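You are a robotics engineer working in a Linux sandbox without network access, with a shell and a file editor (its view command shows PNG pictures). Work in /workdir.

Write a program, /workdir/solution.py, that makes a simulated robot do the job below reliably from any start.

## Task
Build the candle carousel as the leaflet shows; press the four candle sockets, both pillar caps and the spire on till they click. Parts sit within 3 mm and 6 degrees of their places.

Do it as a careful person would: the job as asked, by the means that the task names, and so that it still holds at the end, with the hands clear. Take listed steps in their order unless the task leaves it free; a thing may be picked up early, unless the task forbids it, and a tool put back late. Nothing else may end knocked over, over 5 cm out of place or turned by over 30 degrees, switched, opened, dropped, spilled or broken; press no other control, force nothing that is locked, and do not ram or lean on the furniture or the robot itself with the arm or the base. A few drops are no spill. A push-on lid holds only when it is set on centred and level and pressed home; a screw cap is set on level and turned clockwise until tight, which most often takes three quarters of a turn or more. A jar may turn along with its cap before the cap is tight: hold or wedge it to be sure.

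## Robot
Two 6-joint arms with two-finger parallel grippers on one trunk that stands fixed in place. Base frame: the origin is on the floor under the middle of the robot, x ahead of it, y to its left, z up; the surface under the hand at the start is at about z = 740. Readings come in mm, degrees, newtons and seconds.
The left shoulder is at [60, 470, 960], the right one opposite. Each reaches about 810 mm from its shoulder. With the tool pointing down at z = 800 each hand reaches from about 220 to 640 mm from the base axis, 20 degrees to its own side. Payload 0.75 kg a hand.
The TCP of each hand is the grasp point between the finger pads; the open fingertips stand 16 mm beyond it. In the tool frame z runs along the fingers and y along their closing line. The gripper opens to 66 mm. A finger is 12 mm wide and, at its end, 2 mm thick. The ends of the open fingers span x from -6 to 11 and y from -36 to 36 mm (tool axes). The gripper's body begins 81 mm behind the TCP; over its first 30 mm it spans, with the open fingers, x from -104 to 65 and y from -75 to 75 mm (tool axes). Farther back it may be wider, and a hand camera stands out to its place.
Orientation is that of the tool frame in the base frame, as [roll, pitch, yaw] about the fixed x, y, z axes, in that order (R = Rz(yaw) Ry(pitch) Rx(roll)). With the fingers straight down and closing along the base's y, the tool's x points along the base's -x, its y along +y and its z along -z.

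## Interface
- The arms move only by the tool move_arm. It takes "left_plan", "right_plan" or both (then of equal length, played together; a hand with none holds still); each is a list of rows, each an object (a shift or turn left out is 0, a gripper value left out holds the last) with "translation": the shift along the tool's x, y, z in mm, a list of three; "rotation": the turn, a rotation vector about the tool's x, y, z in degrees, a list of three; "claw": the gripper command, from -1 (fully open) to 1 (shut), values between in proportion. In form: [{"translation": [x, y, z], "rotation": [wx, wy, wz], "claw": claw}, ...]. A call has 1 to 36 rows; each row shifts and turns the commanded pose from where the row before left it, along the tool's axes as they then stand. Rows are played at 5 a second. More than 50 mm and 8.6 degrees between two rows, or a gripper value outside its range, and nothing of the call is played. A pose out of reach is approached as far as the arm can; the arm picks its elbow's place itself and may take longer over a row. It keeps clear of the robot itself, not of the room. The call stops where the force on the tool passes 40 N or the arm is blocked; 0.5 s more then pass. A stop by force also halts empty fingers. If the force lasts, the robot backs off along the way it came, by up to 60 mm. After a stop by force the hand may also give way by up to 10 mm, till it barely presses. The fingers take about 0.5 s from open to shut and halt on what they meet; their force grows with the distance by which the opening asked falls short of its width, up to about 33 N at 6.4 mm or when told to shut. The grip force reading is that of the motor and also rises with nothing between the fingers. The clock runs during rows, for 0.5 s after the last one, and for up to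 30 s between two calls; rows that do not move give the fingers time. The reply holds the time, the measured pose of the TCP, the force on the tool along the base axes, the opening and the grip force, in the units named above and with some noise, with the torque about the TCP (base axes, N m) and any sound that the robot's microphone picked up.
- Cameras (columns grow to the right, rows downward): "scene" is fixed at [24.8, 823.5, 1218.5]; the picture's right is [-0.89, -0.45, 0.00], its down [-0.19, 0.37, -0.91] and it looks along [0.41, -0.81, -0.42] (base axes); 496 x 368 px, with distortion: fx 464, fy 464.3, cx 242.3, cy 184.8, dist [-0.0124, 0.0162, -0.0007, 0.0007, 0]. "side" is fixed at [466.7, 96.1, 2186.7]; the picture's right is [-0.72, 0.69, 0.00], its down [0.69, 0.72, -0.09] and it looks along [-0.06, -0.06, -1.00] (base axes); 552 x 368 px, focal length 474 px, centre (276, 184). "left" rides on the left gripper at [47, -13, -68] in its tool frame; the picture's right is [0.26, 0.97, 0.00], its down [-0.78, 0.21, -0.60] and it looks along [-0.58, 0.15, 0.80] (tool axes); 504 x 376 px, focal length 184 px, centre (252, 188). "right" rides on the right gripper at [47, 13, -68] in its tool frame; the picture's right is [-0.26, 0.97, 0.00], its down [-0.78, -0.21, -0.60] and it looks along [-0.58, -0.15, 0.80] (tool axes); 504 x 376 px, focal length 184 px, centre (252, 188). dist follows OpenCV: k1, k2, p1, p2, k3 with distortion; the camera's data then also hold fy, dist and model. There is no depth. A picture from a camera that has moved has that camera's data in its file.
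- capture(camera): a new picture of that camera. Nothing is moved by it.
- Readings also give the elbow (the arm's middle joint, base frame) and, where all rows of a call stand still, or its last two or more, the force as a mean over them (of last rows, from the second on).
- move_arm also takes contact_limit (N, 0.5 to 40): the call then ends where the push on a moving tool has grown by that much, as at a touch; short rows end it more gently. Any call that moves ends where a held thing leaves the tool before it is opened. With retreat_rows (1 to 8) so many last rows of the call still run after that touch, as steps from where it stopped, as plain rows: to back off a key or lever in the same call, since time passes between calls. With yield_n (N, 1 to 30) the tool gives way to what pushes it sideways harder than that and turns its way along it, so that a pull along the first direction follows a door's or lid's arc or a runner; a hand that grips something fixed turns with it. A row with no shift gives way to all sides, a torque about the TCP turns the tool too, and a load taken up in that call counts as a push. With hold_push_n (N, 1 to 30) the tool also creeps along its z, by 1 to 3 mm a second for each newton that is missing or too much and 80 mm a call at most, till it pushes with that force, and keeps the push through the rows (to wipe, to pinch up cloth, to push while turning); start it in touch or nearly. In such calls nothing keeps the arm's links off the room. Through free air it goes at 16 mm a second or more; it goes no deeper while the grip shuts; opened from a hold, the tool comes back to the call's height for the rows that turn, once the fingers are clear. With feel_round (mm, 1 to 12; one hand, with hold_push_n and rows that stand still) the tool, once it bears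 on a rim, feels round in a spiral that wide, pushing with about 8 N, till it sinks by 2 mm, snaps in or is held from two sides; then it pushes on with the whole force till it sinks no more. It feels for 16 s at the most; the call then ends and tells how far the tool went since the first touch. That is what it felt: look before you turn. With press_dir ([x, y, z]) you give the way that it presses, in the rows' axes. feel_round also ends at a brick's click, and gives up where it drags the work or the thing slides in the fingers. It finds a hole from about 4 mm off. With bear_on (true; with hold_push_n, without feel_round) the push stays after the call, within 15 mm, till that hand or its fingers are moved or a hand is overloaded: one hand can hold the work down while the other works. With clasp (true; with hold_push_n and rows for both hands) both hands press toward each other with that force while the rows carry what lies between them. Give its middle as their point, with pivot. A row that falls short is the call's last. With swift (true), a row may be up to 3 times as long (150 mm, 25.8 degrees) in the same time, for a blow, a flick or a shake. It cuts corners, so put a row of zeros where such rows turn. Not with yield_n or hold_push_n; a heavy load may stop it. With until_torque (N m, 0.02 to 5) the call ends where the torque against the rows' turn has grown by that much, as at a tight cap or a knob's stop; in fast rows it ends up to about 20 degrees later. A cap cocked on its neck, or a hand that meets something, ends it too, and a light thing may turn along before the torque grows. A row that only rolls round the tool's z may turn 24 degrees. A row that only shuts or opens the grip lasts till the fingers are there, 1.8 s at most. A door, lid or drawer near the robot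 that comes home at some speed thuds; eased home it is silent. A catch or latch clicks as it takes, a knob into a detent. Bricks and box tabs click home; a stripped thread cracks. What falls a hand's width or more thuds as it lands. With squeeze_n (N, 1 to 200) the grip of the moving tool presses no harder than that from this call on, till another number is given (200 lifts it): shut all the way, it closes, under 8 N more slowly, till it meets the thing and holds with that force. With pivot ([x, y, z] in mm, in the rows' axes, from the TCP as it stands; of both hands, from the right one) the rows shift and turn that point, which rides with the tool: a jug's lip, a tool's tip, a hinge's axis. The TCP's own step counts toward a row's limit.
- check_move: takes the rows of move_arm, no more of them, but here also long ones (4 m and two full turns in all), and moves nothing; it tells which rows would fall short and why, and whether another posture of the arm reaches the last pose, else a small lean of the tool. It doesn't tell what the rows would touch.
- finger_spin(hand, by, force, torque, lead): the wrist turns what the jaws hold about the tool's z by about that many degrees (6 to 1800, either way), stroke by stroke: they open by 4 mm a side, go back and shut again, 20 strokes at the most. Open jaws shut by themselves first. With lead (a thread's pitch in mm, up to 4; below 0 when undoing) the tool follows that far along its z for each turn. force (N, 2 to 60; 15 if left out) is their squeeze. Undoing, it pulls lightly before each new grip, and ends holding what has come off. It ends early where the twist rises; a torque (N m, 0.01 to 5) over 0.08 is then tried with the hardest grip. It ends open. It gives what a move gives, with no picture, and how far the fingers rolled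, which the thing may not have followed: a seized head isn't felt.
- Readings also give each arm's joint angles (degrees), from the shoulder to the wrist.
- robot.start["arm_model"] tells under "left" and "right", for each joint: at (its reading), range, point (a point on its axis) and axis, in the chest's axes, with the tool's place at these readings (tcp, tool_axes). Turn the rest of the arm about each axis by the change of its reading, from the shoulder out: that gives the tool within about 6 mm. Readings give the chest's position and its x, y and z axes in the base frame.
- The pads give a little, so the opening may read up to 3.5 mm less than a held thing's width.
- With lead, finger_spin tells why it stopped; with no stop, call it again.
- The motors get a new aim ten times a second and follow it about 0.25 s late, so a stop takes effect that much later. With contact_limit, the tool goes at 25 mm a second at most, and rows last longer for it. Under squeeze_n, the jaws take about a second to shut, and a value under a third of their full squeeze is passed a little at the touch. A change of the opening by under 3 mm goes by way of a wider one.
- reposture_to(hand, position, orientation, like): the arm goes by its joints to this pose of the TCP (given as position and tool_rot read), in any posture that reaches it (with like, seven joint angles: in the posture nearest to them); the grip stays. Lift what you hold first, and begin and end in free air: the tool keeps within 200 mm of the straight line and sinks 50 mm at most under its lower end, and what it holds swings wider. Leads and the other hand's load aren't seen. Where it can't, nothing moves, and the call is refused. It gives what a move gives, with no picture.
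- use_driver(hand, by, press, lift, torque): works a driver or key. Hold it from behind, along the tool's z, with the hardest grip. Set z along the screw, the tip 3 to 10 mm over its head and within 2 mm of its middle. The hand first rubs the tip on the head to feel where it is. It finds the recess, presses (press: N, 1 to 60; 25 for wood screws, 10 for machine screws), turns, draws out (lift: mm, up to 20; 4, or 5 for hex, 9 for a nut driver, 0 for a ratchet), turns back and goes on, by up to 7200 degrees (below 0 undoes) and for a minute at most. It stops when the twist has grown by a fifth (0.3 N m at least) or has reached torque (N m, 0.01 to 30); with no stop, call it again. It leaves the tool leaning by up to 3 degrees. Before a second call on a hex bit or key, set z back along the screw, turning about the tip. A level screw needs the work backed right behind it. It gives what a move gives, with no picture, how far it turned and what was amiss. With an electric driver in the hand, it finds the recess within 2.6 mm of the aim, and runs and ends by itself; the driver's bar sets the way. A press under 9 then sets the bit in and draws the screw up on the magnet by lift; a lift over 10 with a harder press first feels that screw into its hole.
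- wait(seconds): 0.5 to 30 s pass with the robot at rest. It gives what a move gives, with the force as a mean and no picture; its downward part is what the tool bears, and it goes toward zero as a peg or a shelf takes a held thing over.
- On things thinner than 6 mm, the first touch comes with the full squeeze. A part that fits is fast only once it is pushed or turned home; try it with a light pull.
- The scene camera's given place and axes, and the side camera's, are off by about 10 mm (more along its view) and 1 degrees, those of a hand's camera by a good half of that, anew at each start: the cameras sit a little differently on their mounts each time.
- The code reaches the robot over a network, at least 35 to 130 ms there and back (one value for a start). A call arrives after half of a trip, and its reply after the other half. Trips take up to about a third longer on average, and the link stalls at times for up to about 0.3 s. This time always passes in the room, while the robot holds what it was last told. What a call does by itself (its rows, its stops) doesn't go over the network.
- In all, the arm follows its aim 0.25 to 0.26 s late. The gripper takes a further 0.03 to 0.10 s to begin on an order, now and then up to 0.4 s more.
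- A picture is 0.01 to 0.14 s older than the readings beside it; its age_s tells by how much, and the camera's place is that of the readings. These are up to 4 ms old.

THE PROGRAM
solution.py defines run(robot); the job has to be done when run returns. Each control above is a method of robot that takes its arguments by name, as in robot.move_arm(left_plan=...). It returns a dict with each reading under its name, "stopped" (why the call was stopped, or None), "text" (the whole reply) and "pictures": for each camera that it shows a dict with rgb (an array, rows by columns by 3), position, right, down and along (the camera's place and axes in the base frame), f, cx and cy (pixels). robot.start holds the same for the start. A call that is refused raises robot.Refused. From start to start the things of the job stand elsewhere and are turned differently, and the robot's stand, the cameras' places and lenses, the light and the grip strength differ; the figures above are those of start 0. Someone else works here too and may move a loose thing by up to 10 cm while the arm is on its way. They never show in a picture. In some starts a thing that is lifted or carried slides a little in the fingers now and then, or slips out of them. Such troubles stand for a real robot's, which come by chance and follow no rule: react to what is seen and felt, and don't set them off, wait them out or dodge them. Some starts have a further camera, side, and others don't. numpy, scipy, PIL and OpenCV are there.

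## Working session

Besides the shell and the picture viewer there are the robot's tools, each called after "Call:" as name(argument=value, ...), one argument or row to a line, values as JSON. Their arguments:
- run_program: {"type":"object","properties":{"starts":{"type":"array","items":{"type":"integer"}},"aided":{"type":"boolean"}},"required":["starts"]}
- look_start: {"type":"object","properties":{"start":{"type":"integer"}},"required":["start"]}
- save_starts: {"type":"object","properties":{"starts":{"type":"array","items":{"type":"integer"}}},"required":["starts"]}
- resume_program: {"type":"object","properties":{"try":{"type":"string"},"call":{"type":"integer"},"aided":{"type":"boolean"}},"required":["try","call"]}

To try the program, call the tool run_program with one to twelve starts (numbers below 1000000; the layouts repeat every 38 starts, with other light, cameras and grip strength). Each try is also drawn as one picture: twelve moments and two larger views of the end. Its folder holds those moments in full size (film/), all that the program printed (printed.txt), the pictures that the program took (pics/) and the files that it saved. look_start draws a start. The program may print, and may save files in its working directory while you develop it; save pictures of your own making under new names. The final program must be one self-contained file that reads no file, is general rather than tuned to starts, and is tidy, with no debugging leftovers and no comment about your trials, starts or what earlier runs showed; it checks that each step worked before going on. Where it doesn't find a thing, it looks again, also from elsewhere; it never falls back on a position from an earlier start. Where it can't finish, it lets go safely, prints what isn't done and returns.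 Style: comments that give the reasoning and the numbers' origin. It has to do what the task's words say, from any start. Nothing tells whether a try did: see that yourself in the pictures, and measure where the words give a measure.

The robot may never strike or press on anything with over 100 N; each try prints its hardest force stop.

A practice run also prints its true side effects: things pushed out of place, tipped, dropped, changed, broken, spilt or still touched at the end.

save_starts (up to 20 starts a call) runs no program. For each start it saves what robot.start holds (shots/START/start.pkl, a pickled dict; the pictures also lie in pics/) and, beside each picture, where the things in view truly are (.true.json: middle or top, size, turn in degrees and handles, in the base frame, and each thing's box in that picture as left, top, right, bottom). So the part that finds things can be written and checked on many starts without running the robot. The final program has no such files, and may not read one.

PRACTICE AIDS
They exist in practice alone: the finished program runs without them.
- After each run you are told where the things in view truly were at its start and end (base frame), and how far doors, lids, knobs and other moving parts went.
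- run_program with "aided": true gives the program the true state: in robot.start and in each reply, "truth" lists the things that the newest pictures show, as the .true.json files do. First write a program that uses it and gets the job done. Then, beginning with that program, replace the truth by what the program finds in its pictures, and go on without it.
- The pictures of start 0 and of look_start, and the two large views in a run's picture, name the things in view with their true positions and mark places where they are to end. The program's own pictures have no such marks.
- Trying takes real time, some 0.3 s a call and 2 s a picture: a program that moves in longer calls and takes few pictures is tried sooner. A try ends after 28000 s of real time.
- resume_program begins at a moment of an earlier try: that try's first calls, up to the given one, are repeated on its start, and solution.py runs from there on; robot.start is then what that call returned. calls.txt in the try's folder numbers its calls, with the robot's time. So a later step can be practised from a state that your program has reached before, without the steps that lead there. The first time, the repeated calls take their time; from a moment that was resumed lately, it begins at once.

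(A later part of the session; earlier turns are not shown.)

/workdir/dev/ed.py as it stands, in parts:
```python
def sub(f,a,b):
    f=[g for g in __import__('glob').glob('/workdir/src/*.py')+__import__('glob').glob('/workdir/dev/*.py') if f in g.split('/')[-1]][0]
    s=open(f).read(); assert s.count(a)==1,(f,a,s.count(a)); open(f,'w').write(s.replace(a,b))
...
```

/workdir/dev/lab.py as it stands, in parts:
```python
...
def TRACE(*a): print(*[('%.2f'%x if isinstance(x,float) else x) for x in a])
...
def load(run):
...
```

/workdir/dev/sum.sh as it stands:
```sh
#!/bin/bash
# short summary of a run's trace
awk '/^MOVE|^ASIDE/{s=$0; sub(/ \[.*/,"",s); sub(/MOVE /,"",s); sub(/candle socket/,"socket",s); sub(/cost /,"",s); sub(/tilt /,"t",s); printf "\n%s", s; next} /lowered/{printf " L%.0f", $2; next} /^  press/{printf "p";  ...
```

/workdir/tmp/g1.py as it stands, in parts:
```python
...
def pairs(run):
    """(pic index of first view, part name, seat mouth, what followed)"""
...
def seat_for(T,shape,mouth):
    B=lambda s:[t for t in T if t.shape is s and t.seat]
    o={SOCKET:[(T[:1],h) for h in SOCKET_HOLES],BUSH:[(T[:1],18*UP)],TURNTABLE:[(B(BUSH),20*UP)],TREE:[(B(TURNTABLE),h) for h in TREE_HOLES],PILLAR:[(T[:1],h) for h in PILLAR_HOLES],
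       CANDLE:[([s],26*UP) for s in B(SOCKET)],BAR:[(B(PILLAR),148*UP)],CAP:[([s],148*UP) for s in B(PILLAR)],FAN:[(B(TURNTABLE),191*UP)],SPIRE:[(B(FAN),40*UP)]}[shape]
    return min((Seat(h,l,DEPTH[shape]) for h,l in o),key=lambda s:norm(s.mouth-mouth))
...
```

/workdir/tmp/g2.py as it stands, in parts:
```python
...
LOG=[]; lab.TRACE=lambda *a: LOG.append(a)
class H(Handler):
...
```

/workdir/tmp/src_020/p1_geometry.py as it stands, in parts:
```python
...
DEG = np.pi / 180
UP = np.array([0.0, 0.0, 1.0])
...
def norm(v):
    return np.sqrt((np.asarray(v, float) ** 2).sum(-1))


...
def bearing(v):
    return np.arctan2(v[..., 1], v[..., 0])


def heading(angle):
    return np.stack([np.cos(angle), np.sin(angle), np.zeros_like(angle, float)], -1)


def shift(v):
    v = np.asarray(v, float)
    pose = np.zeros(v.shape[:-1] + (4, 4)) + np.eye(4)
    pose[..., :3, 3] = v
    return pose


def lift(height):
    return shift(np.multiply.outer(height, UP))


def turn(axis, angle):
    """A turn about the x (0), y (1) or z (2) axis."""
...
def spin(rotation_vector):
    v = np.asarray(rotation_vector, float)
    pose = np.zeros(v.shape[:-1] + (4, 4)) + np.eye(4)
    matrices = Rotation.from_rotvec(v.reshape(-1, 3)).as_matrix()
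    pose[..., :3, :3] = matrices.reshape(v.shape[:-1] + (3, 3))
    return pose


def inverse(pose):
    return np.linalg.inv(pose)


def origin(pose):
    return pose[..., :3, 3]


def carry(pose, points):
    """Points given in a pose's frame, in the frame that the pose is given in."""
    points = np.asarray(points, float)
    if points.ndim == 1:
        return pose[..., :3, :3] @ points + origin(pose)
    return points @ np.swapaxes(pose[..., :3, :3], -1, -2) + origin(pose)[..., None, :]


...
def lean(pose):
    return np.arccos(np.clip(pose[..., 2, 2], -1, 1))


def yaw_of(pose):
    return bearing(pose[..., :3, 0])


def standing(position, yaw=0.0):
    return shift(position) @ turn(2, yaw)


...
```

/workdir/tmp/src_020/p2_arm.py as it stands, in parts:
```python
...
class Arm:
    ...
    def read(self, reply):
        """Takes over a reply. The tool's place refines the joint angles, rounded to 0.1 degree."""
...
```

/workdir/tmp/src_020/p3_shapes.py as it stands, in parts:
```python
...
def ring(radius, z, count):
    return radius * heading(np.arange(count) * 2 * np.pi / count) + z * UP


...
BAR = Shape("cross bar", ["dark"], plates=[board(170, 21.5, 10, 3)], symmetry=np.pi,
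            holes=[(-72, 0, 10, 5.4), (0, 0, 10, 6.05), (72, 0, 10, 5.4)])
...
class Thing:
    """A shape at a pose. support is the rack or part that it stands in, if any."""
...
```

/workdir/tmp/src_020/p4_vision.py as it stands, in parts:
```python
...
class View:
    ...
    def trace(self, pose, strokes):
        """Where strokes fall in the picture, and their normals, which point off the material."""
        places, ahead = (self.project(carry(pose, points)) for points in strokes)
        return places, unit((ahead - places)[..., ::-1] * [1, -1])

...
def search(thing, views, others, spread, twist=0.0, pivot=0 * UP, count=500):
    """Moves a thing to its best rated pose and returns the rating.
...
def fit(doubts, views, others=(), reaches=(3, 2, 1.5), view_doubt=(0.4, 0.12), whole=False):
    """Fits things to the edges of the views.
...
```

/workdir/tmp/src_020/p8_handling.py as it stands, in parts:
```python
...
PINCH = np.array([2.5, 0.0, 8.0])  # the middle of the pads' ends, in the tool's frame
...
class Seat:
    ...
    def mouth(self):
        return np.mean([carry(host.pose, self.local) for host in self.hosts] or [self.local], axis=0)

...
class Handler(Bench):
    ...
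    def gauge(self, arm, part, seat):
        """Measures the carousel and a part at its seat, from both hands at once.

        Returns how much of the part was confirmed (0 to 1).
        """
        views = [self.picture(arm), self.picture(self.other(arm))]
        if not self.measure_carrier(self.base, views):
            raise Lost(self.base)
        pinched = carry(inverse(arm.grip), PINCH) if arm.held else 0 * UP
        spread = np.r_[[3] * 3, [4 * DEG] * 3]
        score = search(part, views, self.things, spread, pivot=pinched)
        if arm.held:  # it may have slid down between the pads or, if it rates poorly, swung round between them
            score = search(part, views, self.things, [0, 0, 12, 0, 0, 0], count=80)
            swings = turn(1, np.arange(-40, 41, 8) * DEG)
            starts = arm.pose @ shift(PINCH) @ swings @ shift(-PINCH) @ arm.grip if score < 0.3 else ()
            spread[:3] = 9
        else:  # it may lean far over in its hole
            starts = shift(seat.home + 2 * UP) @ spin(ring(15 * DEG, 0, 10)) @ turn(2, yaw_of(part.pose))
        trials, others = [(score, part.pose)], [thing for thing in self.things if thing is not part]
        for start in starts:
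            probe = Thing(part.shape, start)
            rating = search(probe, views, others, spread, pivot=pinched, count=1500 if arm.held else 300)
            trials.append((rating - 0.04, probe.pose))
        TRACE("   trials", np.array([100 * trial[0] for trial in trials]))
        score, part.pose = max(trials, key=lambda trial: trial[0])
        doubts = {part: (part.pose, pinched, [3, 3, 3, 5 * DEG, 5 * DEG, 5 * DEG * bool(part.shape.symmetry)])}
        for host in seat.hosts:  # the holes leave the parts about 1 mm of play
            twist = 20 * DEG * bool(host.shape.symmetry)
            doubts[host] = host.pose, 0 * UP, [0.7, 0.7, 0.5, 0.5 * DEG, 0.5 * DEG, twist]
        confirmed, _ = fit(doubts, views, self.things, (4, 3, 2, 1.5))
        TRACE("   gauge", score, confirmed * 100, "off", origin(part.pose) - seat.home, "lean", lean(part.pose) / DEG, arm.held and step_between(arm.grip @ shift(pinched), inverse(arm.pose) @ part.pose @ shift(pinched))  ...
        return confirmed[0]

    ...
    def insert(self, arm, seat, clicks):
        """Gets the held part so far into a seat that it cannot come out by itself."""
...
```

```bash
cd /workdir && cat dev/ed.py && python - <<'E'
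import sys; sys.path.insert(0,'dev')
from ed import *
s=open('src/p8_handling.py').read()
a=s.index("        pinched = carry(inverse(arm.grip), PINCH) if arm.held else 0 * UP")
b=s.index("        for host in seat.hosts:  # the holes")
new='''        pinched = carry(inverse(arm.grip), PINCH) if arm.held else 0 * UP
        doubt = [3, 3, 3, 5 * DEG, 5 * DEG, 5 * DEG * bool(part.shape.symmetry)]
        others = [thing for thing in self.things if thing is not part]

        def guess(start, reach, handicap=0.0):
            probe = Thing(part.shape, start)
            rating = search(probe, views, others, np.repeat([reach, 4 * DEG], 3), pivot=pinched, count=170 * reach)
            (share,), _ = fit({probe: (probe.pose, pinched, doubt)}, views, others, (4, 3, 2), (0.01, 0.01))
            return share + 0.5 * rating - handicap, share, probe.pose

        best = guess(part.pose, 3)
        if best[1] < 0.8:
            if arm.held:  # it may have slid or swung between the pads
                swings = turn(1, np.arange(-24, 25, 8) * DEG)
                starts, reach = lift(-4.0) @ arm.pose @ shift(PINCH) @ swings @ shift(-PINCH) @ arm.grip, 9
            else:  # it may lean far over in its hole
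                leans = spin(ring(15 * DEG, 0, 10))
                starts, reach = shift(seat.home + 2 * UP) @ leans @ turn(2, yaw_of(part.pose)), 3
            trials = [best] + [guess(start, reach, 0.06) for start in starts]
            TRACE("   trials", np.array([100 * trial[0] for trial in trials]))
            best = max(trials, key=lambda trial: trial[0])
        part.pose = best[2]
        doubts = {part: (part.pose, pinched, doubt)}
'''
s=s[:a]+new+s[b:]
s=s.replace('TRACE("   gauge", score,','TRACE("   gauge", best[0],')
open('src/p8_handling.py','w').write(s)
E
cat > tmp/g6.py <<'E'
"""replay all gauges of a run with the present src; compare with the logged"""
import sys; sys.path.insert(0,'/workdir/tmp')
src=open('/workdir/tmp/g2.py').read().split("run=sys.argv[1]")[0]; exec(src)
R=[]
for run in sys.argv[2:]:
    L=load(run); lines=open(f'/workdir/runs/{run}/trace.txt').read().splitlines(); G=[(l,lines[i+1:i+3]) for i,l in enumerate(lines) if l.startswith('   gauge')]
    for p,(l,nx) in zip(pairs(run),G):
        n=p[0]+1; h=H(L[n]); h.pair=L[n-1:n+1]; B=re.findall(r'\[([-\d. ]+)\]',l); arm=h.A[L[n-1]['h']]; t0=time.time()
        part=arm.held or min([t for t in h.things if t.shape.name==p[1]],key=lambda t:norm((origin(t.pose)-p[2])[:2]))
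        try:
            seat=seat_for(h.things,part.shape,p[2])
            if part.shape is BAR and arm.held and origin(part.pose)[2]>seat.mouth[2]+25: continue
            if norm(seat.mouth-p[2])>25: continue
            part.built=False; LOG.clear()
            if not arm.held: part.support=part.support or seat.hosts[0]; part.seat=seat; part.pose=standing(seat.home,yaw_of(part.pose))
            c=h.gauge(arm,part,seat)
        except (Lost,ValueError,IndexError) as e: continue
        R.append(dict(run=run,n=n,name=p[1],held=bool(arm.held),c0=float(B[0].split()[0])/100,c=c,off0=np.array(B[1].split(),float),off=origin(part.pose)-seat.home,lean0=float(re.search(r'lean ([\d.]+)',l).group(1)),lean=lean(part.pose)/DEG,wide=any(x[0]=='   trials' for x in LOG),t=time.time()-t0,nx=nx))
pickle.dump(R,open(sys.argv[1],'wb'))
E
(timeout 560 python tmp/g6.py tmp/r1.pkl 020_start191 020_start219 020_start207 020_start200 020_start196 & timeout 560 python tmp/g6.py tmp/r2.pkl 019_start174 019_start179 019_start181 018_start165 018_start161; wait); cat > tmp/g7.py <<'E'
import pickle,numpy as np,sys
R=sum((pickle.load(open(f,'rb')) for f in sys.argv[1:]),[])
print(len(R),'wide',np.mean([r['wide'] for r in R]),'t',np.mean([r['t'] for r in R]),max(r['t'] for r in R))
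for held in (1,0):
    Q=[r for r in R if r['held']==held]; print(held,len(Q),np.percentile([np.linalg.norm((r['off']-r['off0'])[:2]) for r in Q],[50,90,99]),np.mean([r['c']-r['c0'] for r in Q]))
    for r in Q:
        if np.linalg.norm((r['off']-r['off0'])[:2])>.7 or abs(r['lean']-r['lean0'])>1.5 or r['c']<.65: print('  ',r['run'],r['n'],r['name'],'c %.2f>%.2f'%(r['c0'],r['c']),r['off0'],r['off'].round(1),'lean %.1f>%.1f'%(r['lean0'],r['lean']),r['wide'],[x[-40:] for x in r['nx'] if 'truth' in x])
E
python tmp/g7.py tmp/r1.pkl tmp/r2.pkl
```

```text
def sub(f,a,b):
    f=[g for g in __import__('glob').glob('/workdir/src/*.py')+__import__('glob').glob('/workdir/dev/*.py') if f in g.split('/')[-1]][0]
    s=open(f).read(); assert s.count(a)==1,(f,a,s.count(a)); open(f,'w').write(s.replace(a,b))
def between(f,a,b,new):
    f=[g for g in __import__('glob').glob('/workdir/src/*.py') if f in g.split('/')[-1]][0]
    s=open(f).read(); assert s.count(a)==1,(f,a,s.count(a)); i=s.index(a); j=s.index(b,i+len(a)) if b else len(s); open(f,'w').write(s[:i]+new+s[j:])
465 wide 0.20430107526881722 t 0.5201352232245988 2.326369047164917
1 333 [0.05084435 0.21012309 4.73066132] 0.005135617779597446
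   020_start191 79 pillar c 0.94>0.88 [-4.5 -3.6 12.8] [-4.8 -4.3 15.9] lean 2.0>2.9 False []
   020_start191 115 candle c 0.70>0.88 [33.3 -4.2 36.8] [ 0.7  1.6 21.2] lean 39.6>2.4 False []
   020_start191 117 candle c 0.77>0.74 [-0.8 -1.9  0.7] [ 4.1 -3.3 18.5] lean 2.2>1.8 True []
   020_start191 119 candle c 0.64>0.62 [-1.8  1.3 12. ] [-2.2  0.2 23.3] lean 1.5>6.6 True []
   020_start191 121 candle c 0.71>0.68 [-0.5 -3.5 27.7] [-0.7 -4.  29.1] lean 0.4>2.5 True []
   020_start191 123 candle c 0.67>0.72 [-1.2 -2.  14.2] [-0.8 -2.  26.7] lean 2.7>0.8 True []
   020_start191 125 candle c 0.42>0.61 [11.7 17.2 22.5] [ 9.3 14.2 26.7] lean 15.6>16.2 True []
   020_start191 127 candle c 0.59>0.64 [ 0.9 -3.5 34.5] [ 0.3 -9.2 22.6] lean 4.5>6.9 True []
   020_start191 129 candle c 0.64>0.63 [-0.1 -5.  16.6] [-0.1 -4.8 16.4] lean 1.4>1.1 True []
   020_start191 133 candle c 0.37>0.52 [-0.7 -0.8 13.5] [-1.3 -2.6 12.6] lean 4.4>8.7 True []
   020_start219 166 fan c 0.70>0.75 [ 0.7  1.5 43. ] [ 1.   2.1 43.2] lean 1.4>0.9 True []
   020_start207 119 candle c 0.64>0.85 [-2.  -2.4 21.7] [-1.4  1.6 21. ] lean 6.5>1.5 True []
   020_start207 121 candle c 0.58>0.88 [-1.6  2.2 22.5] [-1.1  4.3 21.3] lean 4.0>7.5 True []
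   020_start207 131 candle c 0.67>0.86 [ 0.3 -3.4 23.9] [-0.4 -1.6 24.5] lean 3.3>1.4 True []
   020_start207 161 pillar cap c 0.87>0.91 [ 0.3 -1.2 16.4] [ 0.2 -1.2 16.5] lean 1.9>4.5 False []
   020_start200 90 pillar c 0.84>0.79 [-20.2  -3.9  22.5] [-27.1  -5.7  15.9] lean 9.9>13.1 True []
   020_start196 167 fan c 0.75>0.77 [ 0.3  0.1 47.6] [ 0.3  1.1 48.2] lean 0.9>0.8 True []
   019_start174 36 candle socket c 0.71>0.78 [-0.5  1.8 12.4] [-0.3  2.1 12.6] lean 0.2>3.2 True []
   019_start179 88 pillar c 0.91>0.86 [ 0.2  1.3 16.5] [ 0.1  0.4 18.5] lean 0.9>1.6 False []
   019_start181 106 pillar c 0.86>0.84 [-6.3 -5.8 19.5] [-7.  -6.3 21.4] lean 3.7>4.8 False []
   019_start181 166 fan c 0.59>0.58 [-2.2 -2.5 43.8] [-1.9 -3.5 41.9] lean 0.5>0.9 True []
   019_start181 168 fan c 0.62>0.58 [ 0.3 -1.3 41.4] [ 0.   0.  42.5] lean 1.3>0.9 True []
   019_start181 170 fan c 0.65>0.60 [-0.6  1.1 47.8] [-1.7  4.1 45.6] lean 0.7>0.5 True []
   019_start181 176 spire c 0.73>0.85 [-2.2  2.3 11.7] [-3.3  1.4 14.2] lean 3.7>0.5 True []
   018_start165 120 candle c 0.80>0.80 [-1.   2.1 20.4] [-1.1  3.  20.4] lean 0.6>0.2 True []
   018_start161 167 spire c 0.79>0.88 [-2.   0.7 14.8] [-1.9  0.7 15.2] lean 1.0>4.2 False []
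0 132 [0.0715897  0.24417929 0.43156077] -0.001118514325751472
   020_start219 124 candle c 0.83>0.86 [ 0.5  0.5 -0.1] [-1.1  1.2 -0.1] lean 4.0>5.4 False []
```

```bash
cd /workdir && python - <<'E'
import sys; sys.path.insert(0,'dev')
from ed import *
sub('p8','''            (share,), _ = fit({probe''','''            if arm.held:  # a slender part shows little of how far it has slid down
                rating = search(probe, views, others, [0, 0, 12, 0, 0, 0], count=80)
            (share,), _ = fit({probe''')
sub('p8','starts, reach = lift(-4.0) @ arm.pose','starts, reach = arm.pose')
E
(timeout 560 python tmp/g6.py tmp/r1.pkl 020_start191 020_start219 020_start207 020_start200 020_start196 & timeout 560 python tmp/g6.py tmp/r2.pkl 019_start174 019_start179 019_start181 018_start165 018_start161; wait); python tmp/g7.py tmp/r1.pkl tmp/r2.pkl | grep -v "start191 1[123]"; grep -h PLACED runs/01[89]_*/trace.txt | grep truth | sed 's/PLACED \([a-z ]*\) .*tilt /\1 /' | awk '{n=$1; if($2=="socket")n="socket"; if($2=="cap")n="cap"; t=$NF; c[n" "int(t+0.5)]++} END{for(k in c) print k,c[k]}' | sort | tr '\n' ';'; dev/sum.sh 020_start219 | cut -c1-120 | grep "socket\|candle"
```

```text
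465 wide 0.2 t 0.6101468486170615 3.138256311416626
1 333 [0.05064894 0.20391492 5.12347881] 0.006530069028584662
   020_start219 166 fan c 0.70>0.75 [ 0.7  1.5 43. ] [ 1.   2.2 43.3] lean 1.4>0.9 True []
   020_start207 119 candle c 0.64>0.86 [-2.  -2.4 21.7] [-1.4  1.6 21. ] lean 6.5>1.5 True []
   020_start207 121 candle c 0.58>0.88 [-1.6  2.2 22.5] [-1.1  4.3 21.4] lean 4.0>7.3 False []
   020_start207 131 candle c 0.67>0.85 [ 0.3 -3.4 23.9] [-0.4 -1.6 24.5] lean 3.3>1.4 True []
   020_start207 161 pillar cap c 0.87>0.91 [ 0.3 -1.2 16.4] [ 0.2 -1.2 16.4] lean 1.9>4.6 False []
   020_start200 90 pillar c 0.84>0.90 [-20.2  -3.9  22.5] [-31.4  -6.9  17.5] lean 9.9>16.4 True []
   020_start196 105 candle c 0.78>0.75 [-1.8 -1.6 16.2] [-1.7 -0.7 16.9] lean 3.7>2.4 True []
   020_start196 167 fan c 0.75>0.77 [ 0.3  0.1 47.6] [ 0.5  1.  48.2] lean 0.9>0.8 True []
   019_start174 36 candle socket c 0.71>0.78 [-0.5  1.8 12.4] [-0.3  2.1 12.6] lean 0.2>3.2 True []
   019_start179 34 candle socket c 0.81>0.84 [-1.9  1.4 10.7] [-1.2  0.4 10.7] lean 0.8>4.4 True []
   019_start181 166 fan c 0.59>0.58 [-2.2 -2.5 43.8] [-1.9 -3.4 42. ] lean 0.5>1.0 True []
   019_start181 168 fan c 0.62>0.58 [ 0.3 -1.3 41.4] [ 0.   0.  42.5] lean 1.3>0.9 True []
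   019_start181 170 fan c 0.65>0.60 [-0.6  1.1 47.8] [-1.9  3.9 45.9] lean 0.7>0.4 True []
   019_start181 176 spire c 0.73>0.85 [-2.2  2.3 11.7] [-3.3  1.4 14.2] lean 3.7>0.4 True []
   018_start165 120 candle c 0.80>0.81 [-1.   2.1 20.4] [-1.1  3.  20.4] lean 0.6>0.2 True []
   018_start161 167 spire c 0.79>0.84 [-2.   0.7 14.8] [-2.   0.7 15.2] lean 1.0>4.1 False []
0 132 [0.0715897  0.24417929 0.43156077] -0.001118514325751472
   020_start219 124 candle c 0.83>0.86 [ 0.5  0.5 -0.1] [-1.1  1.2 -0.1] lean 4.0>5.4 False []
bush 0 23;candle 0 37;candle 1 38;candle 2 14;candle 3 4;cross 0 22;fan 0 22;pillar 0 46;socket 0 64;socket 1 26;socket 2 1;socket 4 1;tree 0 69;tree 10 1;turntable 0 23;socket right 2.19 t22. s L4pp snappp #40 [-0.7 -0.8 -0.6] 0.75
socket left 3.33 t22.. snap L7p #46 [1.3 -2.6 0.8] 0.82
socket left 2.76 t22. s L3ppp snappp #50 [-1.1 0.9 -0.2] 2.06
socket left 2.60 t12. s L6 snappp #54 [0.5 -0.5 -0.9] 0.42
candle right 5.81 t46. L15. #116 [0.4 -0.5 -0.6] 1.32
candle left 3.17 t30.. s L15. #124 [0.5 0.5 -0.1] 3.95
candle left 4.13 t36. L16. #130 [0.4 0.1 -0.4] 0.85
candle left 2.09 t12.. L15. #138 [-0.3 -0.2 -2.6] 0.67
```

```bash
cd /workdir && cat > tmp/t1.py <<'E'
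import sys; sys.path.insert(0,'/workdir/dev')
from lab import *
for d in sorted(glob.glob('/workdir/runs/01[789]_*')):
    run=os.path.basename(d)
    try: L=load(run)
    except Exception as e: continue
    last={}
    for e in L:
        for t in e['truth'] or []: last[t['name']]=t
    if run.endswith('116'): print(list(last.values())[0], list(last))
    b=[t for n,t in last.items() if 'base' in n][0]; c=np.array(b['centre'][:2])
    S=[t for n,t in last.items() if 'socket' in n and 'rack' not in n]; C=[t for n,t in last.items() if 'candle' in n and 'socket' not in n and 'rack' not in n]
    out=''
    for s in S:
        k=min(C,key=lambda t:norm(np.array(t['centre'][:2])-s['centre'][:2])); out+=' | s%s c%s d%.1f'%(s['tilt'],k['tilt'],norm(np.array(k['centre'][:2])-s['centre'][:2]))
    print(run,out)
E
python tmp/t1.py | cut -c1-900
```

```text
{'name': 'carousel base', 'centre': [455.0, -41.0, 749.0], 'size': [200.0, 200.0, 18.0], 'yaw': -94.0, 'tilt': 0, 'foot_top_z': [740.0, 758.0]} ['carousel base', 'red candle', 'spindle bush', 'turntable', 'wooden tree', 'pillar', 'cross bar', 'carousel fan', 'candle socket']
017_start116  | s0 c1 d114.2
017_start118  | s2 c0 d161.1
017_start119  | s0 c0 d113.4
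017_start123  | s0 c1 d113.2
017_start125  | s0 c2 d112.0
017_start129  | s0 c4 d114.4
017_start130  | s0 c2 d113.0
017_start134  | s1 c3 d115.8
017_start138  | s1 c0 d113.5
017_start140  | s0 c0 d93.7
017_start144  | s0 c0 d114.2
017_start150  | s0 c2 d113.0
018_start153  | s3 c0 d113.5
018_start156  | s0 c0 d114.1
018_start158  | s1 c1 d113.2
018_start160  | s0 c0 d113.4
018_start161  | s0 c0 d114.2
018_start162  | s0 c0 d114.4
018_start165  | s3 c0 d114.0
018_start169  | s1 c1 d115.1
018_start170  | s1 c1 d113.0
018_start171  | s0 c1 d112.5
018_start173  | s1 c1 d161.0
018_start178  | s0 c0 d161.9
019_start164  | s2 c0 d114.0
019_start170  | s0 c0 d113.1
019_start174  | s1 c1 d113.4
019_start175  | s0 c1 d114.0
019_start179  | s1 c0 d113.9
019_start180  | s2 c0 d114.0
019_start181  | s2 c1 d161.3
019_start183  | s2 c2 d113.4
019_start184  | s0 c2 d111.6
019_start186  | s0 c1 d113.3
019_start187  | s0 c0 d124.5
019_start189  | s1 c1 d113.7
```

```bash
cd /workdir && cat > tmp/t1.py <<'E'
import sys; sys.path.insert(0,'/workdir/dev')
from lab import *
for d in sorted(glob.glob('/workdir/runs/01[789]_*')):
    run=os.path.basename(d)
    try: L=load(run)
    except Exception as e: continue
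    H={}
    for n,e in enumerate(L):
        T=e['truth'] or []; b=[t for t in T if 'base' in t['name']]
        if not b: continue
        b=b[0]; c=np.array(b['centre'][:2])
        for t in T:
            v=np.array(t['centre'][:2])-c
            if t['name'] in('candle socket','red candle') and abs(norm(v)-81)<6 and t['foot_top_z'][0]<(752 if 'socket' in t['name'] else 764):
                k=int(((bearing(v)/DEG-b['yaw'])%360)//90); off=v-80.6*heading((b['yaw']+45+90*k)*DEG)[:2]
                H.setdefault((k,t['name'][-6:]),[]).append((t['tilt'],t['foot_top_z'][0],round(norm(off),1)))
    out=''
    for k in range(4):
        s=H.get((k,'socket'),[(-1,0,0)]); c=H.get((k,'candle'),[(-1,0,0)])
        out+=' | s%d>%d z%d c%d>%d z%d o%.1f'%(s[0][0],s[-1][0],s[-1][1]-750,c[0][0],c[-1][0],c[-1][1]-761,c[-1][2])
    print(run[1:3],run[-3:],out)
E
python tmp/t1.py | cut -c1-200; awk '/#44 /{f=1} f{print} /#47 /{exit}' runs/020_start219/trace.txt | cut -c1-150
```

```text
17 116  | s-1>-1 z-750 c1>1 z0 o1.1 | s0>0 z0 c0>0 z0 o0.8 | s2>0 z0 c1>0 z0 o0.8 | s-1>-1 z-750 c1>1 z0 o1.1
17 118  | s-1>-1 z-750 c-1>-1 z-761 o0.0 | s2>2 z0 c-1>-1 z-761 o0.0 | s0>0 z0 c-1>-1 z-761 o0.0 | s-1>-1 z-750 c-1>-1 z-761 o0.0
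17 119  | s-1>-1 z-750 c1>0 z0 o0.3 | s0>0 z0 c0>0 z0 o0.8 | s0>0 z0 c0>0 z0 o1.1 | s-1>-1 z-750 c1>1 z0 o1.3
17 123  | s-1>-1 z-750 c1>1 z0 o1.4 | s2>0 z0 c0>0 z0 o0.1 | s1>1 z0 c1>1 z0 o0.9 | s-1>-1 z-750 c1>1 z0 o1.4
17 125  | s-1>-1 z-750 c2>2 z0 o2.2 | s0>0 z0 c0>0 z0 o0.9 | s5>0 z0 c0>0 z0 o1.4 | s-1>-1 z-750 c1>1 z0 o2.2
17 129  | s-1>-1 z-750 c5>4 z0 o4.3 | s-1>-1 z-750 c0>0 z0 o0.9 | s0>0 z0 c0>0 z0 o0.2 | s1>0 z0 c1>0 z0 o0.8
17 130  | s0>0 z0 c0>0 z0 o0.0 | s2>1 z0 c1>1 z0 o1.0 | s-1>-1 z-750 c1>1 z0 o1.4 | s-1>-1 z-750 c2>2 z0 o1.0
17 134  | s-1>-1 z-750 c0>0 z0 o0.6 | s0>0 z0 c0>0 z0 o0.6 | s0>1 z0 c1>1 z0 o0.6 | s-1>-1 z-750 c3>3 z0 o0.9
17 138  | s2>1 z0 c2>1 z0 o0.8 | s-1>-1 z-750 c2>1 z0 o1.2 | s-1>-1 z-750 c0>0 z0 o0.8 | s1>1 z0 c1>1 z0 o1.8
17 140  | s-1>-1 z-750 c-1>-1 z-761 o0.0 | s0>0 z0 c-1>-1 z-761 o0.0 | s3>3 z0 c-1>-1 z-761 o0.0 | s-1>-1 z-750 c-1>-1 z-761 o0.0
17 144  | s-1>-1 z-750 c1>1 z0 o1.3 | s-1>-1 z-750 c0>0 z0 o0.1 | s0>0 z0 c0>0 z0 o0.1 | s1>0 z0 c0>0 z0 o1.1
17 150  | s-1>-1 z-750 c2>2 z0 o1.4 | s1>0 z0 c1>0 z0 o1.4 | s2>1 z0 c2>1 z0 o1.4 | s-1>-1 z-750 c0>0 z0 o1.0
18 153  | s-1>-1 z-750 c0>0 z0 o0.7 | s3>3 z0 c3>3 z0 o2.1 | s2>1 z0 c1>1 z0 o0.7 | s-1>-1 z-750 c1>1 z0 o0.5
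18 156  | s-1>-1 z-750 c0>0 z0 o0.1 | s1>0 z0 c1>0 z0 o1.4 | s0>0 z0 c0>0 z0 o0.1 | s-1>-1 z-750 c1>0 z0 o0.1
18 158  | s-1>-1 z-750 c1>1 z0 o0.9 | s2>1 z0 c1>1 z1 o0.9 | s3>2 z0 c2>2 z0 o0.6 | s-1>-1 z-750 c0>0 z0 o1.6
18 160  | s-1>-1 z-750 c1>0 z0 o0.8 | s2>0 z0 c0>0 z0 o0.3 | s3>2 z0 c2>2 z0 o0.8 | s-1>-1 z-750 c1>1 z0 o0.3
18 161  | s-1>-1 z-750 c0>0 z0 o0.1 | s0>0 z0 c0>0 z0 o0.1 | s3>1 z0 c1>1 z0 o1.9 | s-1>-1 z-750 c0>0 z0 o1.1
18 162  | s-1>-1 z-750 c0>0 z0 o1.2 | s0>0 z0 c0>0 z0 o0.2 | s0>0 z0 c0>0 z0 o0.9 | s-1>-1 z-750 c0>0 z0 o1.5
18 165  | s-1>-1 z-750 c0>0 z0 o0.0 | s4>3 z0 c3>3 z0 o2.8 | s3>1 z0 c2>1 z0 o1.0 | s-1>-1 z-750 c0>0 z0 o0.0
18 169  | s-1>-1 z-750 c1>1 z0 o1.1 | s1>1 z0 c1>1 z0 o1.4 | s0>0 z0 c0>0 z0 o0.1 | s-1>-1 z-750 c0>0 z0 o0.1
18 170  | s-1>-1 z-750 c1>1 z0 o1.0 | s1>1 z0 c2>1 z0 o1.4 | s1>0 z0 c1>0 z0 o1.0 | s-1>-1 z-750 c0>0 z0 o0.0
18 171  | s-1>-1 z-750 c1>0 z0 o0.5 | s-1>-1 z-750 c1>1 z0 o0.8 | s0>0 z0 c0>0 z0 o1.4 | s1>1 z0 c1>1 z0 o0.7
18 173  | s-1>-1 z-750 c1>1 z0 o0.6 | s-1>-1 z-750 c3>3 z0 o2.8 | s4>1 z0 c2>1 z0 o0.6 | s1>1 z0 c1>1 z0 o0.4
18 178  | s-1>-1 z-750 c0>0 z0 o0.0 | s1>0 z0 c0>0 z0 o1.0 | s4>3 z0 c3>3 z0 o3.6 | s-1>-1 z-750 c0>0 z0 o1.0
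19 164  | s-1>-1 z-750 c0>0 z0 o0.6 | s4>2 z0 c2>2 z1 o1.7 | s2>2 z0 c2>2 z0 o0.6 | s-1>-1 z-750 c2>2 z0 o1.5
19 170  | s-1>-1 z-750 c0>0 z0 o0.9 | s0>0 z0 c0>0 z0 o0.1 | s0>0 z0 c0>0 z0 o0.1 | s-1>-1 z-750 c1>0 z0 o0.1
19 174  | s-1>-1 z-750 c1>1 z0 o1.2 | s0>1 z0 c1>1 z0 o1.5 | s0>0 z0 c0>0 z0 o0.9 | s-1>-1 z-750 c0>0 z1 o0.2
19 175  | s-1>-1 z-750 c1>1 z0 o0.0 | s0>0 z0 c0>0 z0 o1.0 | s2>1 z0 c1>1 z0 o1.0 | s-1>-1 z-750 c2>2 z0 o1.4
19 179  | s-1>-1 z-750 c2>1 z0 o1.5 | s-1>-1 z-750 c0>0 z0 o0.6 | s2>1 z0 c1>1 z0 o0.8 | s2>0 z0 c0>0 z0 o0.6
19 180  | s-1>-1 z-750 c0>0 z0 o1.0 | s3>2 z0 c2>2 z0 o1.4 | s0>0 z0 c0>0 z0 o0.9 | s-1>-1 z-750 c0>0 z0 o1.4
19 181  | s-1>-1 z-750 c1>1 z1 o0.7 | s3>2 z0 c2>2 z0 o0.8 | s3>1 z0 c1>1 z0 o0.7 | s-1>-1 z-750 c1>1 z0 o0.7
19 183  | s3>2 z0 c2>2 z0 o2.3 | s1>0 z0 c1>0 z0 o0.8 | s-1>-1 z-750 c2>2 z0 o0.8 | s-1>-1 z-750 c2>2 z0 o1.5
19 184  | s0>0 z0 c0>0 z0 o0.5 | s0>1 z0 c1>1 z0 o0.7 | s-1>-1 z-750 c1>1 z0 o0.5 | s-1>-1 z-750 c2>2 z0 o1.8
19 186  | s-1>-1 z-750 c1>1 z0 o0.9 | s3>1 z0 c1>1 z0 o0.1 | s1>0 z0 c1>0 z0 o0.9 | s1>0 z0 c1>0 z0 o0.9
19 187  | s-1>-1 z-750 c-1>-1 z-761 o0.0 | s-1>-1 z-750 c-1>-1 z-761 o0.0 | s-1>-1 z-750 c-1>-1 z-761 o0.0 | s-1>-1 z-750 c-1>-1 z-761 o0.0
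19 189  | s-1>-1 z-750 c1>1 z0 o0.8 | s2>1 z0 c1>1 z0 o0.8 | s3>1 z0 c1>1 z0 o1.0 | s-1>-1 z-750 c0>0 z0 o0.5
  #44 right
   carrier [0.6 0.5 1.0 -0.0 0.4 -0.4] 0.94
   trials [41.3]
   gauge 0.41 [88.7 97.6] off [-3.2 -0.9 12.4] lean 0.56 [-0.2 -0.3 -0.4 -0.2 0.2 -0.9]
    inch left want [3.2 0.9 -0.0] step [6.6 0.3 2.9] miss [-1.4 -0.2 -0.7]
    inch left want [-1.4 -0.2 -0.7] step [-3.5 -0.9 -1.0] miss [-1.8 -0.3 -0.6]
    inch left want [-1.8 -0.3 -0.6] step [-1.0 -0.5 3.5] miss [-0.2 -0.2 -0.5]
  #45 left
  #46 right
   carrier [0.0 -0.1 0.8 -0.1 0.5 0.1] 0.93
   trials [41.1]
   gauge 0.41 [86.3 97.6] off [0.3 0.1 12.8] lean 0.61 [-0.1 0.0 0.1 0.0 -0.3 0.2]
    inch left want [-0.6 0.4 -1.7] step [0.3 0.4 1.3] miss [-0.4 0.0 -1.5]
    inch left want [-0.4 0.0 -3.2] step [0.7 -1.3 -7.2] miss [-0.2 0.1 -1.0]
    inch left want [-0.2 0.1 -2.7] step [0.3 -0.2 -2.9] miss [-0.3 0.3 -0.8]
    inch left want [-0.3 0.3 -2.5] step [0.3 0.1 -1.9] miss [-0.4 0.4 -0.9]
    inch left want [-0.4 0.4 -2.6] step [0.0 -0.3 -1.7] miss [-1.0 1.8 -2.0]
    inch left want [-1.0 1.8 -3.7] step [-0.7 1.6 2.5] miss [-1.0 1.7 -3.0]
    inch left want [-1.0 1.7 -4.7] step [-0.4 0.5 -3.3] miss [-0.9 1.9 -3.4]
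    inch left want [-0.9 1.9 -5.1] step [1.4 -1.6 -5.1] miss [-1.3 2.4 -4.9]
    inch left want [-1.3 2.4 -6.6] step [-1.3 2.6 -5.1] miss [-1.8 3.6 -3.9]
  HEARD snap 246
    inch left want [-1.8 3.6 -5.6] step [0.1 0.4 -2.0] miss [-2.0 3.5 -4.8]
    inch left want [-2.0 3.5 -6.5] step [-0.9 0.1 -2.1] miss [-2.0 3.7 -6.5]
  lowered 7.43 of 8 [2.0 -3.7 -7.4] True 11.99
  press 0 [1.6 -3.1 -7.5] True 14.72
PLACED candle socket [1.3 -2.6 0.8] 0.82 True 
STATE 251 t 460.20 real 456.49 cpu 22.62
MOVE candle socket left cost 2.76 tilt 22 [348.9 194.9 749.4] [467.9 -5.5 758.2] final
  viewpoint left 2.44 165.40 0.00
  travel right [380.0 -470.0 1000.0] gap 20.71 miss [-0.1 -0.3 -1.4 -0.2 0.4 -0.1]
  travel left [338.9 215.1 845.3] gap 21.95 miss [-1.7 0.7 -1.4 0.3 0.5 0.1]
  #47 left
```

```bash
cd /workdir && cat > tmp/t2.py <<'E'
import sys; sys.path.insert(0,'/workdir/dev')
from lab import *
rows=[]
for d in sorted(glob.glob('/workdir/runs/01[789]_*')):
    run=os.path.basename(d)
    try: L=load(run)
    except Exception as e: continue
    tr=open(d+'/trace.txt').read().splitlines(); ev={}; n=0
    for l in tr:
        if l.startswith('  #'): n=int(l.split()[0][1:])
        elif l.startswith('MOVE'): mv=re.sub(r'MOVE (.*) (l|r).* cost .* tilt (\d+).*',r'\1 \2\3',l)
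        elif l.startswith(('  lowered','  press','  stirred')):
            ev.setdefault(n+1,[mv]).append(l.split()[0][0].upper()+re.search(r'\[.*\]',l).group(0)+('*' if 'True' in l else ''))
    H={}
    for n,e in enumerate(L):
        T=e['truth'] or []; b=[t for t in T if 'base' in t['name']]
        if not b: continue
        b=b[0]; c=np.array(b['centre'][:2])
        for t in T:
            v=np.array(t['centre'][:2])-c
            if t['name']=='candle socket' and abs(norm(v)-81)<6 and t['foot_top_z'][0]<752:
                k=int(((bearing(v)/DEG-b['yaw'])%360)//90); h=H.setdefault(k,[])
                if not h or h[-1][1]!=t['tilt']: h.append((n,t['tilt'],int(e['t'])))
    for k,h in H.items():
        n0=max([n for n in ev if n<=h[0][0] and 'socket' in ev[n][0]],default=None)
        rows.append((h[-1][1],h[0][1],run[1:3]+run[-3:],' '.join('#%d:%d'%x[:2] for x in h[:5]),n0,' '.join(ev.get(n0,[]))[14:]))
rows.sort(reverse=True)
for r in rows[:24]+rows[-8:]: print(*r[2:])
E
python tmp/t2.py | cut -c1-230
```

```text
Traceback (most recent call last):
  File "/workdir/tmp/t2.py", line 13, in <module>
    ev.setdefault(n+1,[mv]).append(l.split()[0][0].upper()+re.search(r'\[.*\]',l).group(0)+('*' if 'True' in l else ''))
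                       ^^
NameError: name 'mv' is not defined. Did you mean: 'ev'?
```

```bash
cd /workdir && sed -i 's/ev={}; n=0/ev={}; n=0; mv=""/' tmp/t2.py && python tmp/t2.py | cut -c1-200
```

```text
18178 #58:4 #82:3 58 l12 L[1.1 -2.5 -7.0]* P[0.9 -1.9 -7.3]*
18165 #49:4 #59:3 49 l12 L[1.2 -1.0 -4.0] P[1.4 -1.6 -5.0] P[1.2 -1.1 -7.7]* P[1.2 -1.0 -7.9]*
18153 #42:3 #106:2 #118:3 42 l0 S[0.5 -0.7 -3.2] L[0.5 -0.9 -4.2] P[0.6 -0.9 -4.8] P[0.7 -1.0 -7.9]* P[0.5 -0.9 -7.9]*
17140 #56:3 56 l12 S[0.1 -0.8 -3.1] L[0.7 -2.8 -6.0] P[0.7 -2.0 -7.3]* P[0.5 -1.7 -7.6]*
19164 #43:4 #59:3 #111:2 43 l12 L[3.1 -3.3 -5.1] P[2.9 -3.0 -5.5] P[2.1 -2.6 -5.8] P[-1.6 2.0 -9.7]* P[-1.5 1.8 -9.8]*
19183 #49:3 #133:2 49 l12 L[1.5 -1.3 -6.8]* P[1.3 -0.9 -7.0]*
19181 #57:3 #89:2 57 l22 L[2.2 -2.6 -8.1]* P[1.8 -2.1 -8.2]*
19180 #41:3 #61:2 41 l12 L[2.3 -2.2 -7.4]* P[2.2 -1.8 -7.8]*
18160 #59:3 #105:2 59 l0 L[1.3 -1.7 -7.1]* P[0.9 -1.1 -7.8]*
18158 #49:3 #113:2 49 l0 S[1.2 -1.6 -4.3] L[1.6 -1.5 -7.8]* P[1.1 -0.9 -8.3]*
19164 #47:2 47 l0 L[1.8 -2.3 -7.2]* P[1.0 -1.3 -8.8]*
17118 #56:2 56 l0 S[1.6 -0.9 -3.8] L[1.9 -1.1 -7.7]* P[1.1 -0.5 -8.9]*
18173 #48:4 #66:3 #130:1 48 l0 S[1.1 -1.2 -2.7] L[1.1 -1.2 -2.7] P[1.0 -1.0 -3.0] P[0.9 -0.8 -4.1] P[-0.9 1.2 -8.0]* P[-0.8 1.3 -8.1]*
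19189 #48:3 #120:2 #128:1 48 l0 L[2.1 -2.9 -7.0]* P[1.1 -1.8 -8.1]*
19186 #45:3 #61:2 #131:1 45 l12 S[1.0 -0.9 -4.0] L[1.0 -0.9 -4.0] P[0.9 -0.8 -5.1] P[0.6 -0.3 -7.6]* P[0.6 -0.3 -7.7]*
19181 #63:3 #141:1 63 l12 L[1.2 -2.3 -7.2]* P[0.8 -1.7 -7.3]*
18165 #53:3 #71:2 #133:1 53 l0 L[0.8 -1.4 -3.9] P[0.9 -1.5 -4.9] P[0.7 -1.6 -7.7]* P[0.6 -1.1 -8.4]*
18161 #48:3 #130:2 #136:1 48 l0 L[1.6 -2.0 -7.5]* P[1.2 -1.5 -7.7]*
19189 #44:2 #120:1 44 l12 S[2.2 -2.0 -3.3] L[2.2 -2.0 -3.3] P[2.2 -1.8 -4.6] P[1.1 -0.9 -5.7] P[0.8 -0.4 -6.8] P[-0.0 0.2 -8.3]* P[-0.1 0.3 -8.4]*
19179 #45:2 #115:1 45 l22 L[1.8 -1.9 -6.5] P[1.3 -1.5 -7.2]* P[1.1 -1.2 -8.0]*
19175 #52:2 #124:1 52 l0 L[1.3 -2.6 -5.3] P[1.6 -3.0 -6.0] P[0.4 -0.8 -10.1]* P[0.3 -0.7 -10.2]*
18158 #45:2 #113:1 45 l0 S[1.5 -1.3 -4.9] L[1.5 -1.2 -4.9] P[1.0 -0.8 -7.4]* P[0.5 -0.2 -7.5]*
18153 #46:2 #56:1 46 l0 L[0.6 -1.1 -6.6] P[0.5 -0.6 -7.9]* P[0.4 -0.6 -7.9]*
17150 #62:2 #158:1 62 l0 L[1.4 -1.6 -6.1] P[0.9 -1.0 -7.8]* P[0.6 -0.8 -7.9]*
17134 #56:0 56 l0 S[1.0 -1.0 -3.0] L[1.8 -1.9 -6.9] P[1.2 -1.3 -7.7]* P[0.7 -0.4 -8.8]*
17130 #50:0 50 l0 S[-0.4 0.6 -3.8] L[1.1 -1.3 -5.2] P[0.7 -0.7 -6.3] P[-0.2 0.7 -8.0]* P[-0.5 0.6 -8.9]*
17129 #58:0 58 l0 L[1.7 -2.6 -7.0] P[1.3 -1.9 -7.5] P[1.1 -1.6 -7.8]* P[-0.0 -0.3 -9.6]*
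17125 #49:0 49 l12 L[1.8 -1.4 -7.6]* P[1.5 -1.1 -8.6]*
17119 #55:0 55 l0 L[1.6 -2.0 -7.7]* P[0.5 -0.6 -9.7]*
17119 #49:0 49 l12 S[1.4 -1.5 -3.8] L[1.4 -1.5 -3.8] P[2.2 -2.5 -4.6] P[1.7 -2.0 -7.4] P[0.0 -0.0 -9.6]* P[-0.2 0.3 -9.8]*
17118 #62:0 62 l0 S[0.6 -0.3 -3.8] L[0.6 -0.7 -8.4]* P[0.4 -0.1 -8.8]*
17116 #60:0 60 l22 S[1.7 -1.5 -4.2] L[2.0 -1.6 -8.1]* P[1.6 -1.3 -8.3]*
```

```bash
cd /workdir && cat src/p3_shapes.py | sed -n 95,202p
```

```text
                half = np.arccos((r0 - nz * (eye[2] - z0) / nr) / norm(eye[:2]))
                count = int((z1 - z0) / spacing + 0.5)
                for out in heading(bearing(eye) + np.array([half, -half])):
                    a, along = r0 * out + z0 * UP, (r1 - r0) * out + (z1 - z0) * UP
                    points = a + np.outer(np.arange(count) + 0.5, along) / max(count, 1)
                    rows.append(np.c_[points, np.tile(np.r_[unit(along), -nr * out - nz * UP, 1], (count, 1))])
        turned = sum(map(len, rows))
        for a, b, face, wall, thickness in self.ridges:
            points = np.linspace(a, b, int(norm(b - a) / spacing) + 2)[1:-1]
            add(points, unit(b - a), face, wall, 0.5 * (thickness[0] > 5))
        for hole in self.holes[self.holes[:, 2] < eye[2]]:
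            out = spokes_for(1.5 * hole[3])
            rows.append(np.c_[hole[:3] + hole[3] * out, np.cross(UP, out), out, np.ones(len(out))])
        rows = np.concatenate(rows)
        return np.c_[rows, np.arange(len(rows)) >= turned]


def board(length, width, thickness, corner):
    x, y = length / 2, width / 2
    half = [(x - corner, -y), (x, corner - y), (x, y - corner), (x - corner, y)]
    return np.eye(4), np.r_[half, -np.array(half)], thickness


def fan_blades():
    half = np.array([(11, 2.8), (73, 15.6), (78.5, 3)])
    outline = np.r_[half * [1, -1], half[::-1]]
    return [(turn(2, k * 45 * DEG) @ lift(11.7) @ turn(0, 32.6 * DEG) @ lift(-0.8), outline, 1.6) for k in range(8)]


SOCKET_HOLES = carry(turn(2, 45 * DEG), ring(80.6, 18, 4))
PILLAR_HOLES = ring(72, 18, 2)
TREE_HOLES = ring(31.2, 23, 3)

BASE = Shape("base", ["dark"], [(0, 0), (93, 0), (99.75, 3.5), (99.75, 16.5), (98.4, 18), (0, 18)],
             holes=[(*p, 6.15) for p in SOCKET_HOLES] + [(*p, 9.1) for p in PILLAR_HOLES] + [(0, 0, 18, 11.15)],
             symmetry=np.pi)
SOCKET = Shape("candle socket", ["brass"],
               [(0, 0), (5, 0), (5, 8), (12, 8), (14, 9.9), (9, 9.9), (9, 26), (0, 26)], holes=[(0, 0, 26, 7.7)])
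CANDLE = Shape("candle", ["red"], [(0, 0), (5.4, 0), (6.4, 1), (6.4, 60.4), (0.7, 68), (0.6, 73), (0, 73)])
BUSH = Shape("bush", ["white"], [(0, 0), (9.2, 0), (10, 0.8), (10, 20), (0, 20)], holes=[(0, 0, 18.9, 4.2)])
TREE = Shape("tree", ["green"], [(0, 0), (7.85, 0), (7.85, 11.4), (12.8, 11.4), (12.8, 19.3), (10.35, 22.1),
                                 (10.35, 31), (7.7, 33.8), (7.7, 38.4), (0, 52)])
PILLAR = Shape("pillar", ["wood"],
               [(0, 0), (6.9, 0), (7.9, 1), (7.9, 128), (3.9, 128), (3.9, 146.2), (2.1, 148), (0, 148)])
TURNTABLE = Shape("turntable", ["wood", "brass"],
                  [(0, 0), (4, 0), (4, 14.6), (46, 14.6), (46, 23), (4, 23), (4, 151), (2.15, 151), (2.15, 189),
                   (1, 191), (0, 191)], holes=[(*p, 9.1) for p in TREE_HOLES], symmetry=2 * np.pi / 3)
BAR = Shape("cross bar", ["dark"], plates=[board(170, 21.5, 10, 3)], symmetry=np.pi,
            holes=[(-72, 0, 10, 5.4), (0, 0, 10, 6.05), (72, 0, 10, 5.4)])
CAP = Shape("pillar cap", ["red"], [(0, 0), (9.85, 0), (9.85, 11.4), (8.5, 15.6), (4.3, 19.3), (0, 20.3)])
FAN = Shape("fan", ["wood", "dark"], [(0, 0), (11.9, 0), (11.9, 32), (0, 32)], fan_blades(),
            holes=[(0, 0, 32, 2.3)], symmetry=np.pi / 4)
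SPIRE = Shape("spire", ["brass"], [(0, 0), (6.9, 0), (6.9, 12.3), (0, 30)])
CANDLE_RACK = Shape("candle rack", ["wood"], plates=[board(219, 100, 18, 2.5)], symmetry=2 * np.pi)
PILLAR_RACK = Shape("pillar rack", ["wood"], plates=[board(230, 99, 18, 2.5)], symmetry=2 * np.pi)

LOOSE_PARTS = {FAN: 1, BAR: 1, TREE: 3, CAP: 2, SPIRE: 1, BUSH: 1}
# What stands in each rack at the start, and where.
STOCK = {
    CANDLE_RACK: [(shape, shift([x, y, z])) for x in (-84, -28, 28, 84)
                  for shape, y, z in ((CANDLE, 28, 4), (SOCKET, -28, 10))],
    PILLAR_RACK: [(PILLAR, shift([-85, 0, 4])), (PILLAR, shift([-30, 0, 4])), (TURNTABLE, shift([60, 0, 8]))],
}


@functools.lru_cache(maxsize=None)
def hand_shape(side, opening, tips=16):
    """The hand's solids in the tool's frame, the two fingers first, and points on them."""
    stations = ((tips, (-1, 7), (0, 2)), (-20, (-14, 17), (3, 16)), (-50, (-28, 28), (5.5, 25)),
                (-78, (-28, 28), (8, 25)))
    pieces = [np.concatenate([box_corners(xs, sign * (opening / 2 + np.array(ys)), [z]) for z, xs, ys in stations])
              for sign in (1, -1)]
    pieces.append(box_corners((-25, 25), np.linspace(-75, 75, 7), (-103, -75)))           # the fingers' rail
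    pieces.append(box_corners(np.linspace(-110, 25, 6), (-25, 25), (-140, -95)))          # the motor's box
    pieces.append(np.concatenate([ring(40, z, 8) for z in (-235, -190, -145, -103)]))     # the wrist
    pieces.append(box_corners((25, 68), -SIDES[side] * np.array([0, 30]), (-100, -71)))   # the camera
    between = [(piece[:-4] + piece[4:]) / 2 for piece in pieces[:2]]
    return np.array([solid(piece) for piece in pieces]), np.concatenate(pieces + between)


class Thing:
    """A shape at a pose. support is the rack or part that it stands in, if any."""

    def __init__(self, shape, pose, support=None):
        self.shape, self.pose, self.support = shape, pose, support
        self.seat, self.built = None, False
        self.doubted = 0     # how often it has looked amiss in its seat
        self.silent = False  # whether it has once failed to click
        self.haunts = []     # (pose, support, seat) for each hole that it may have slipped into

    @property
    def middle(self):
        return carry(self.pose, self.shape.middle)

    @property
    def skin(self):
        return carry(self.pose, self.shape.skin)

    @property
    def solids(self):
        return self.shape.solids @ inverse(self.pose)


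def riders(thing, things):
    """Those of the things that stand in a thing, or in what stands in it."""
    direct = [other for other in things if other.support is thing]
    return direct + [rider for other in direct for rider in riders(other, things)]
```

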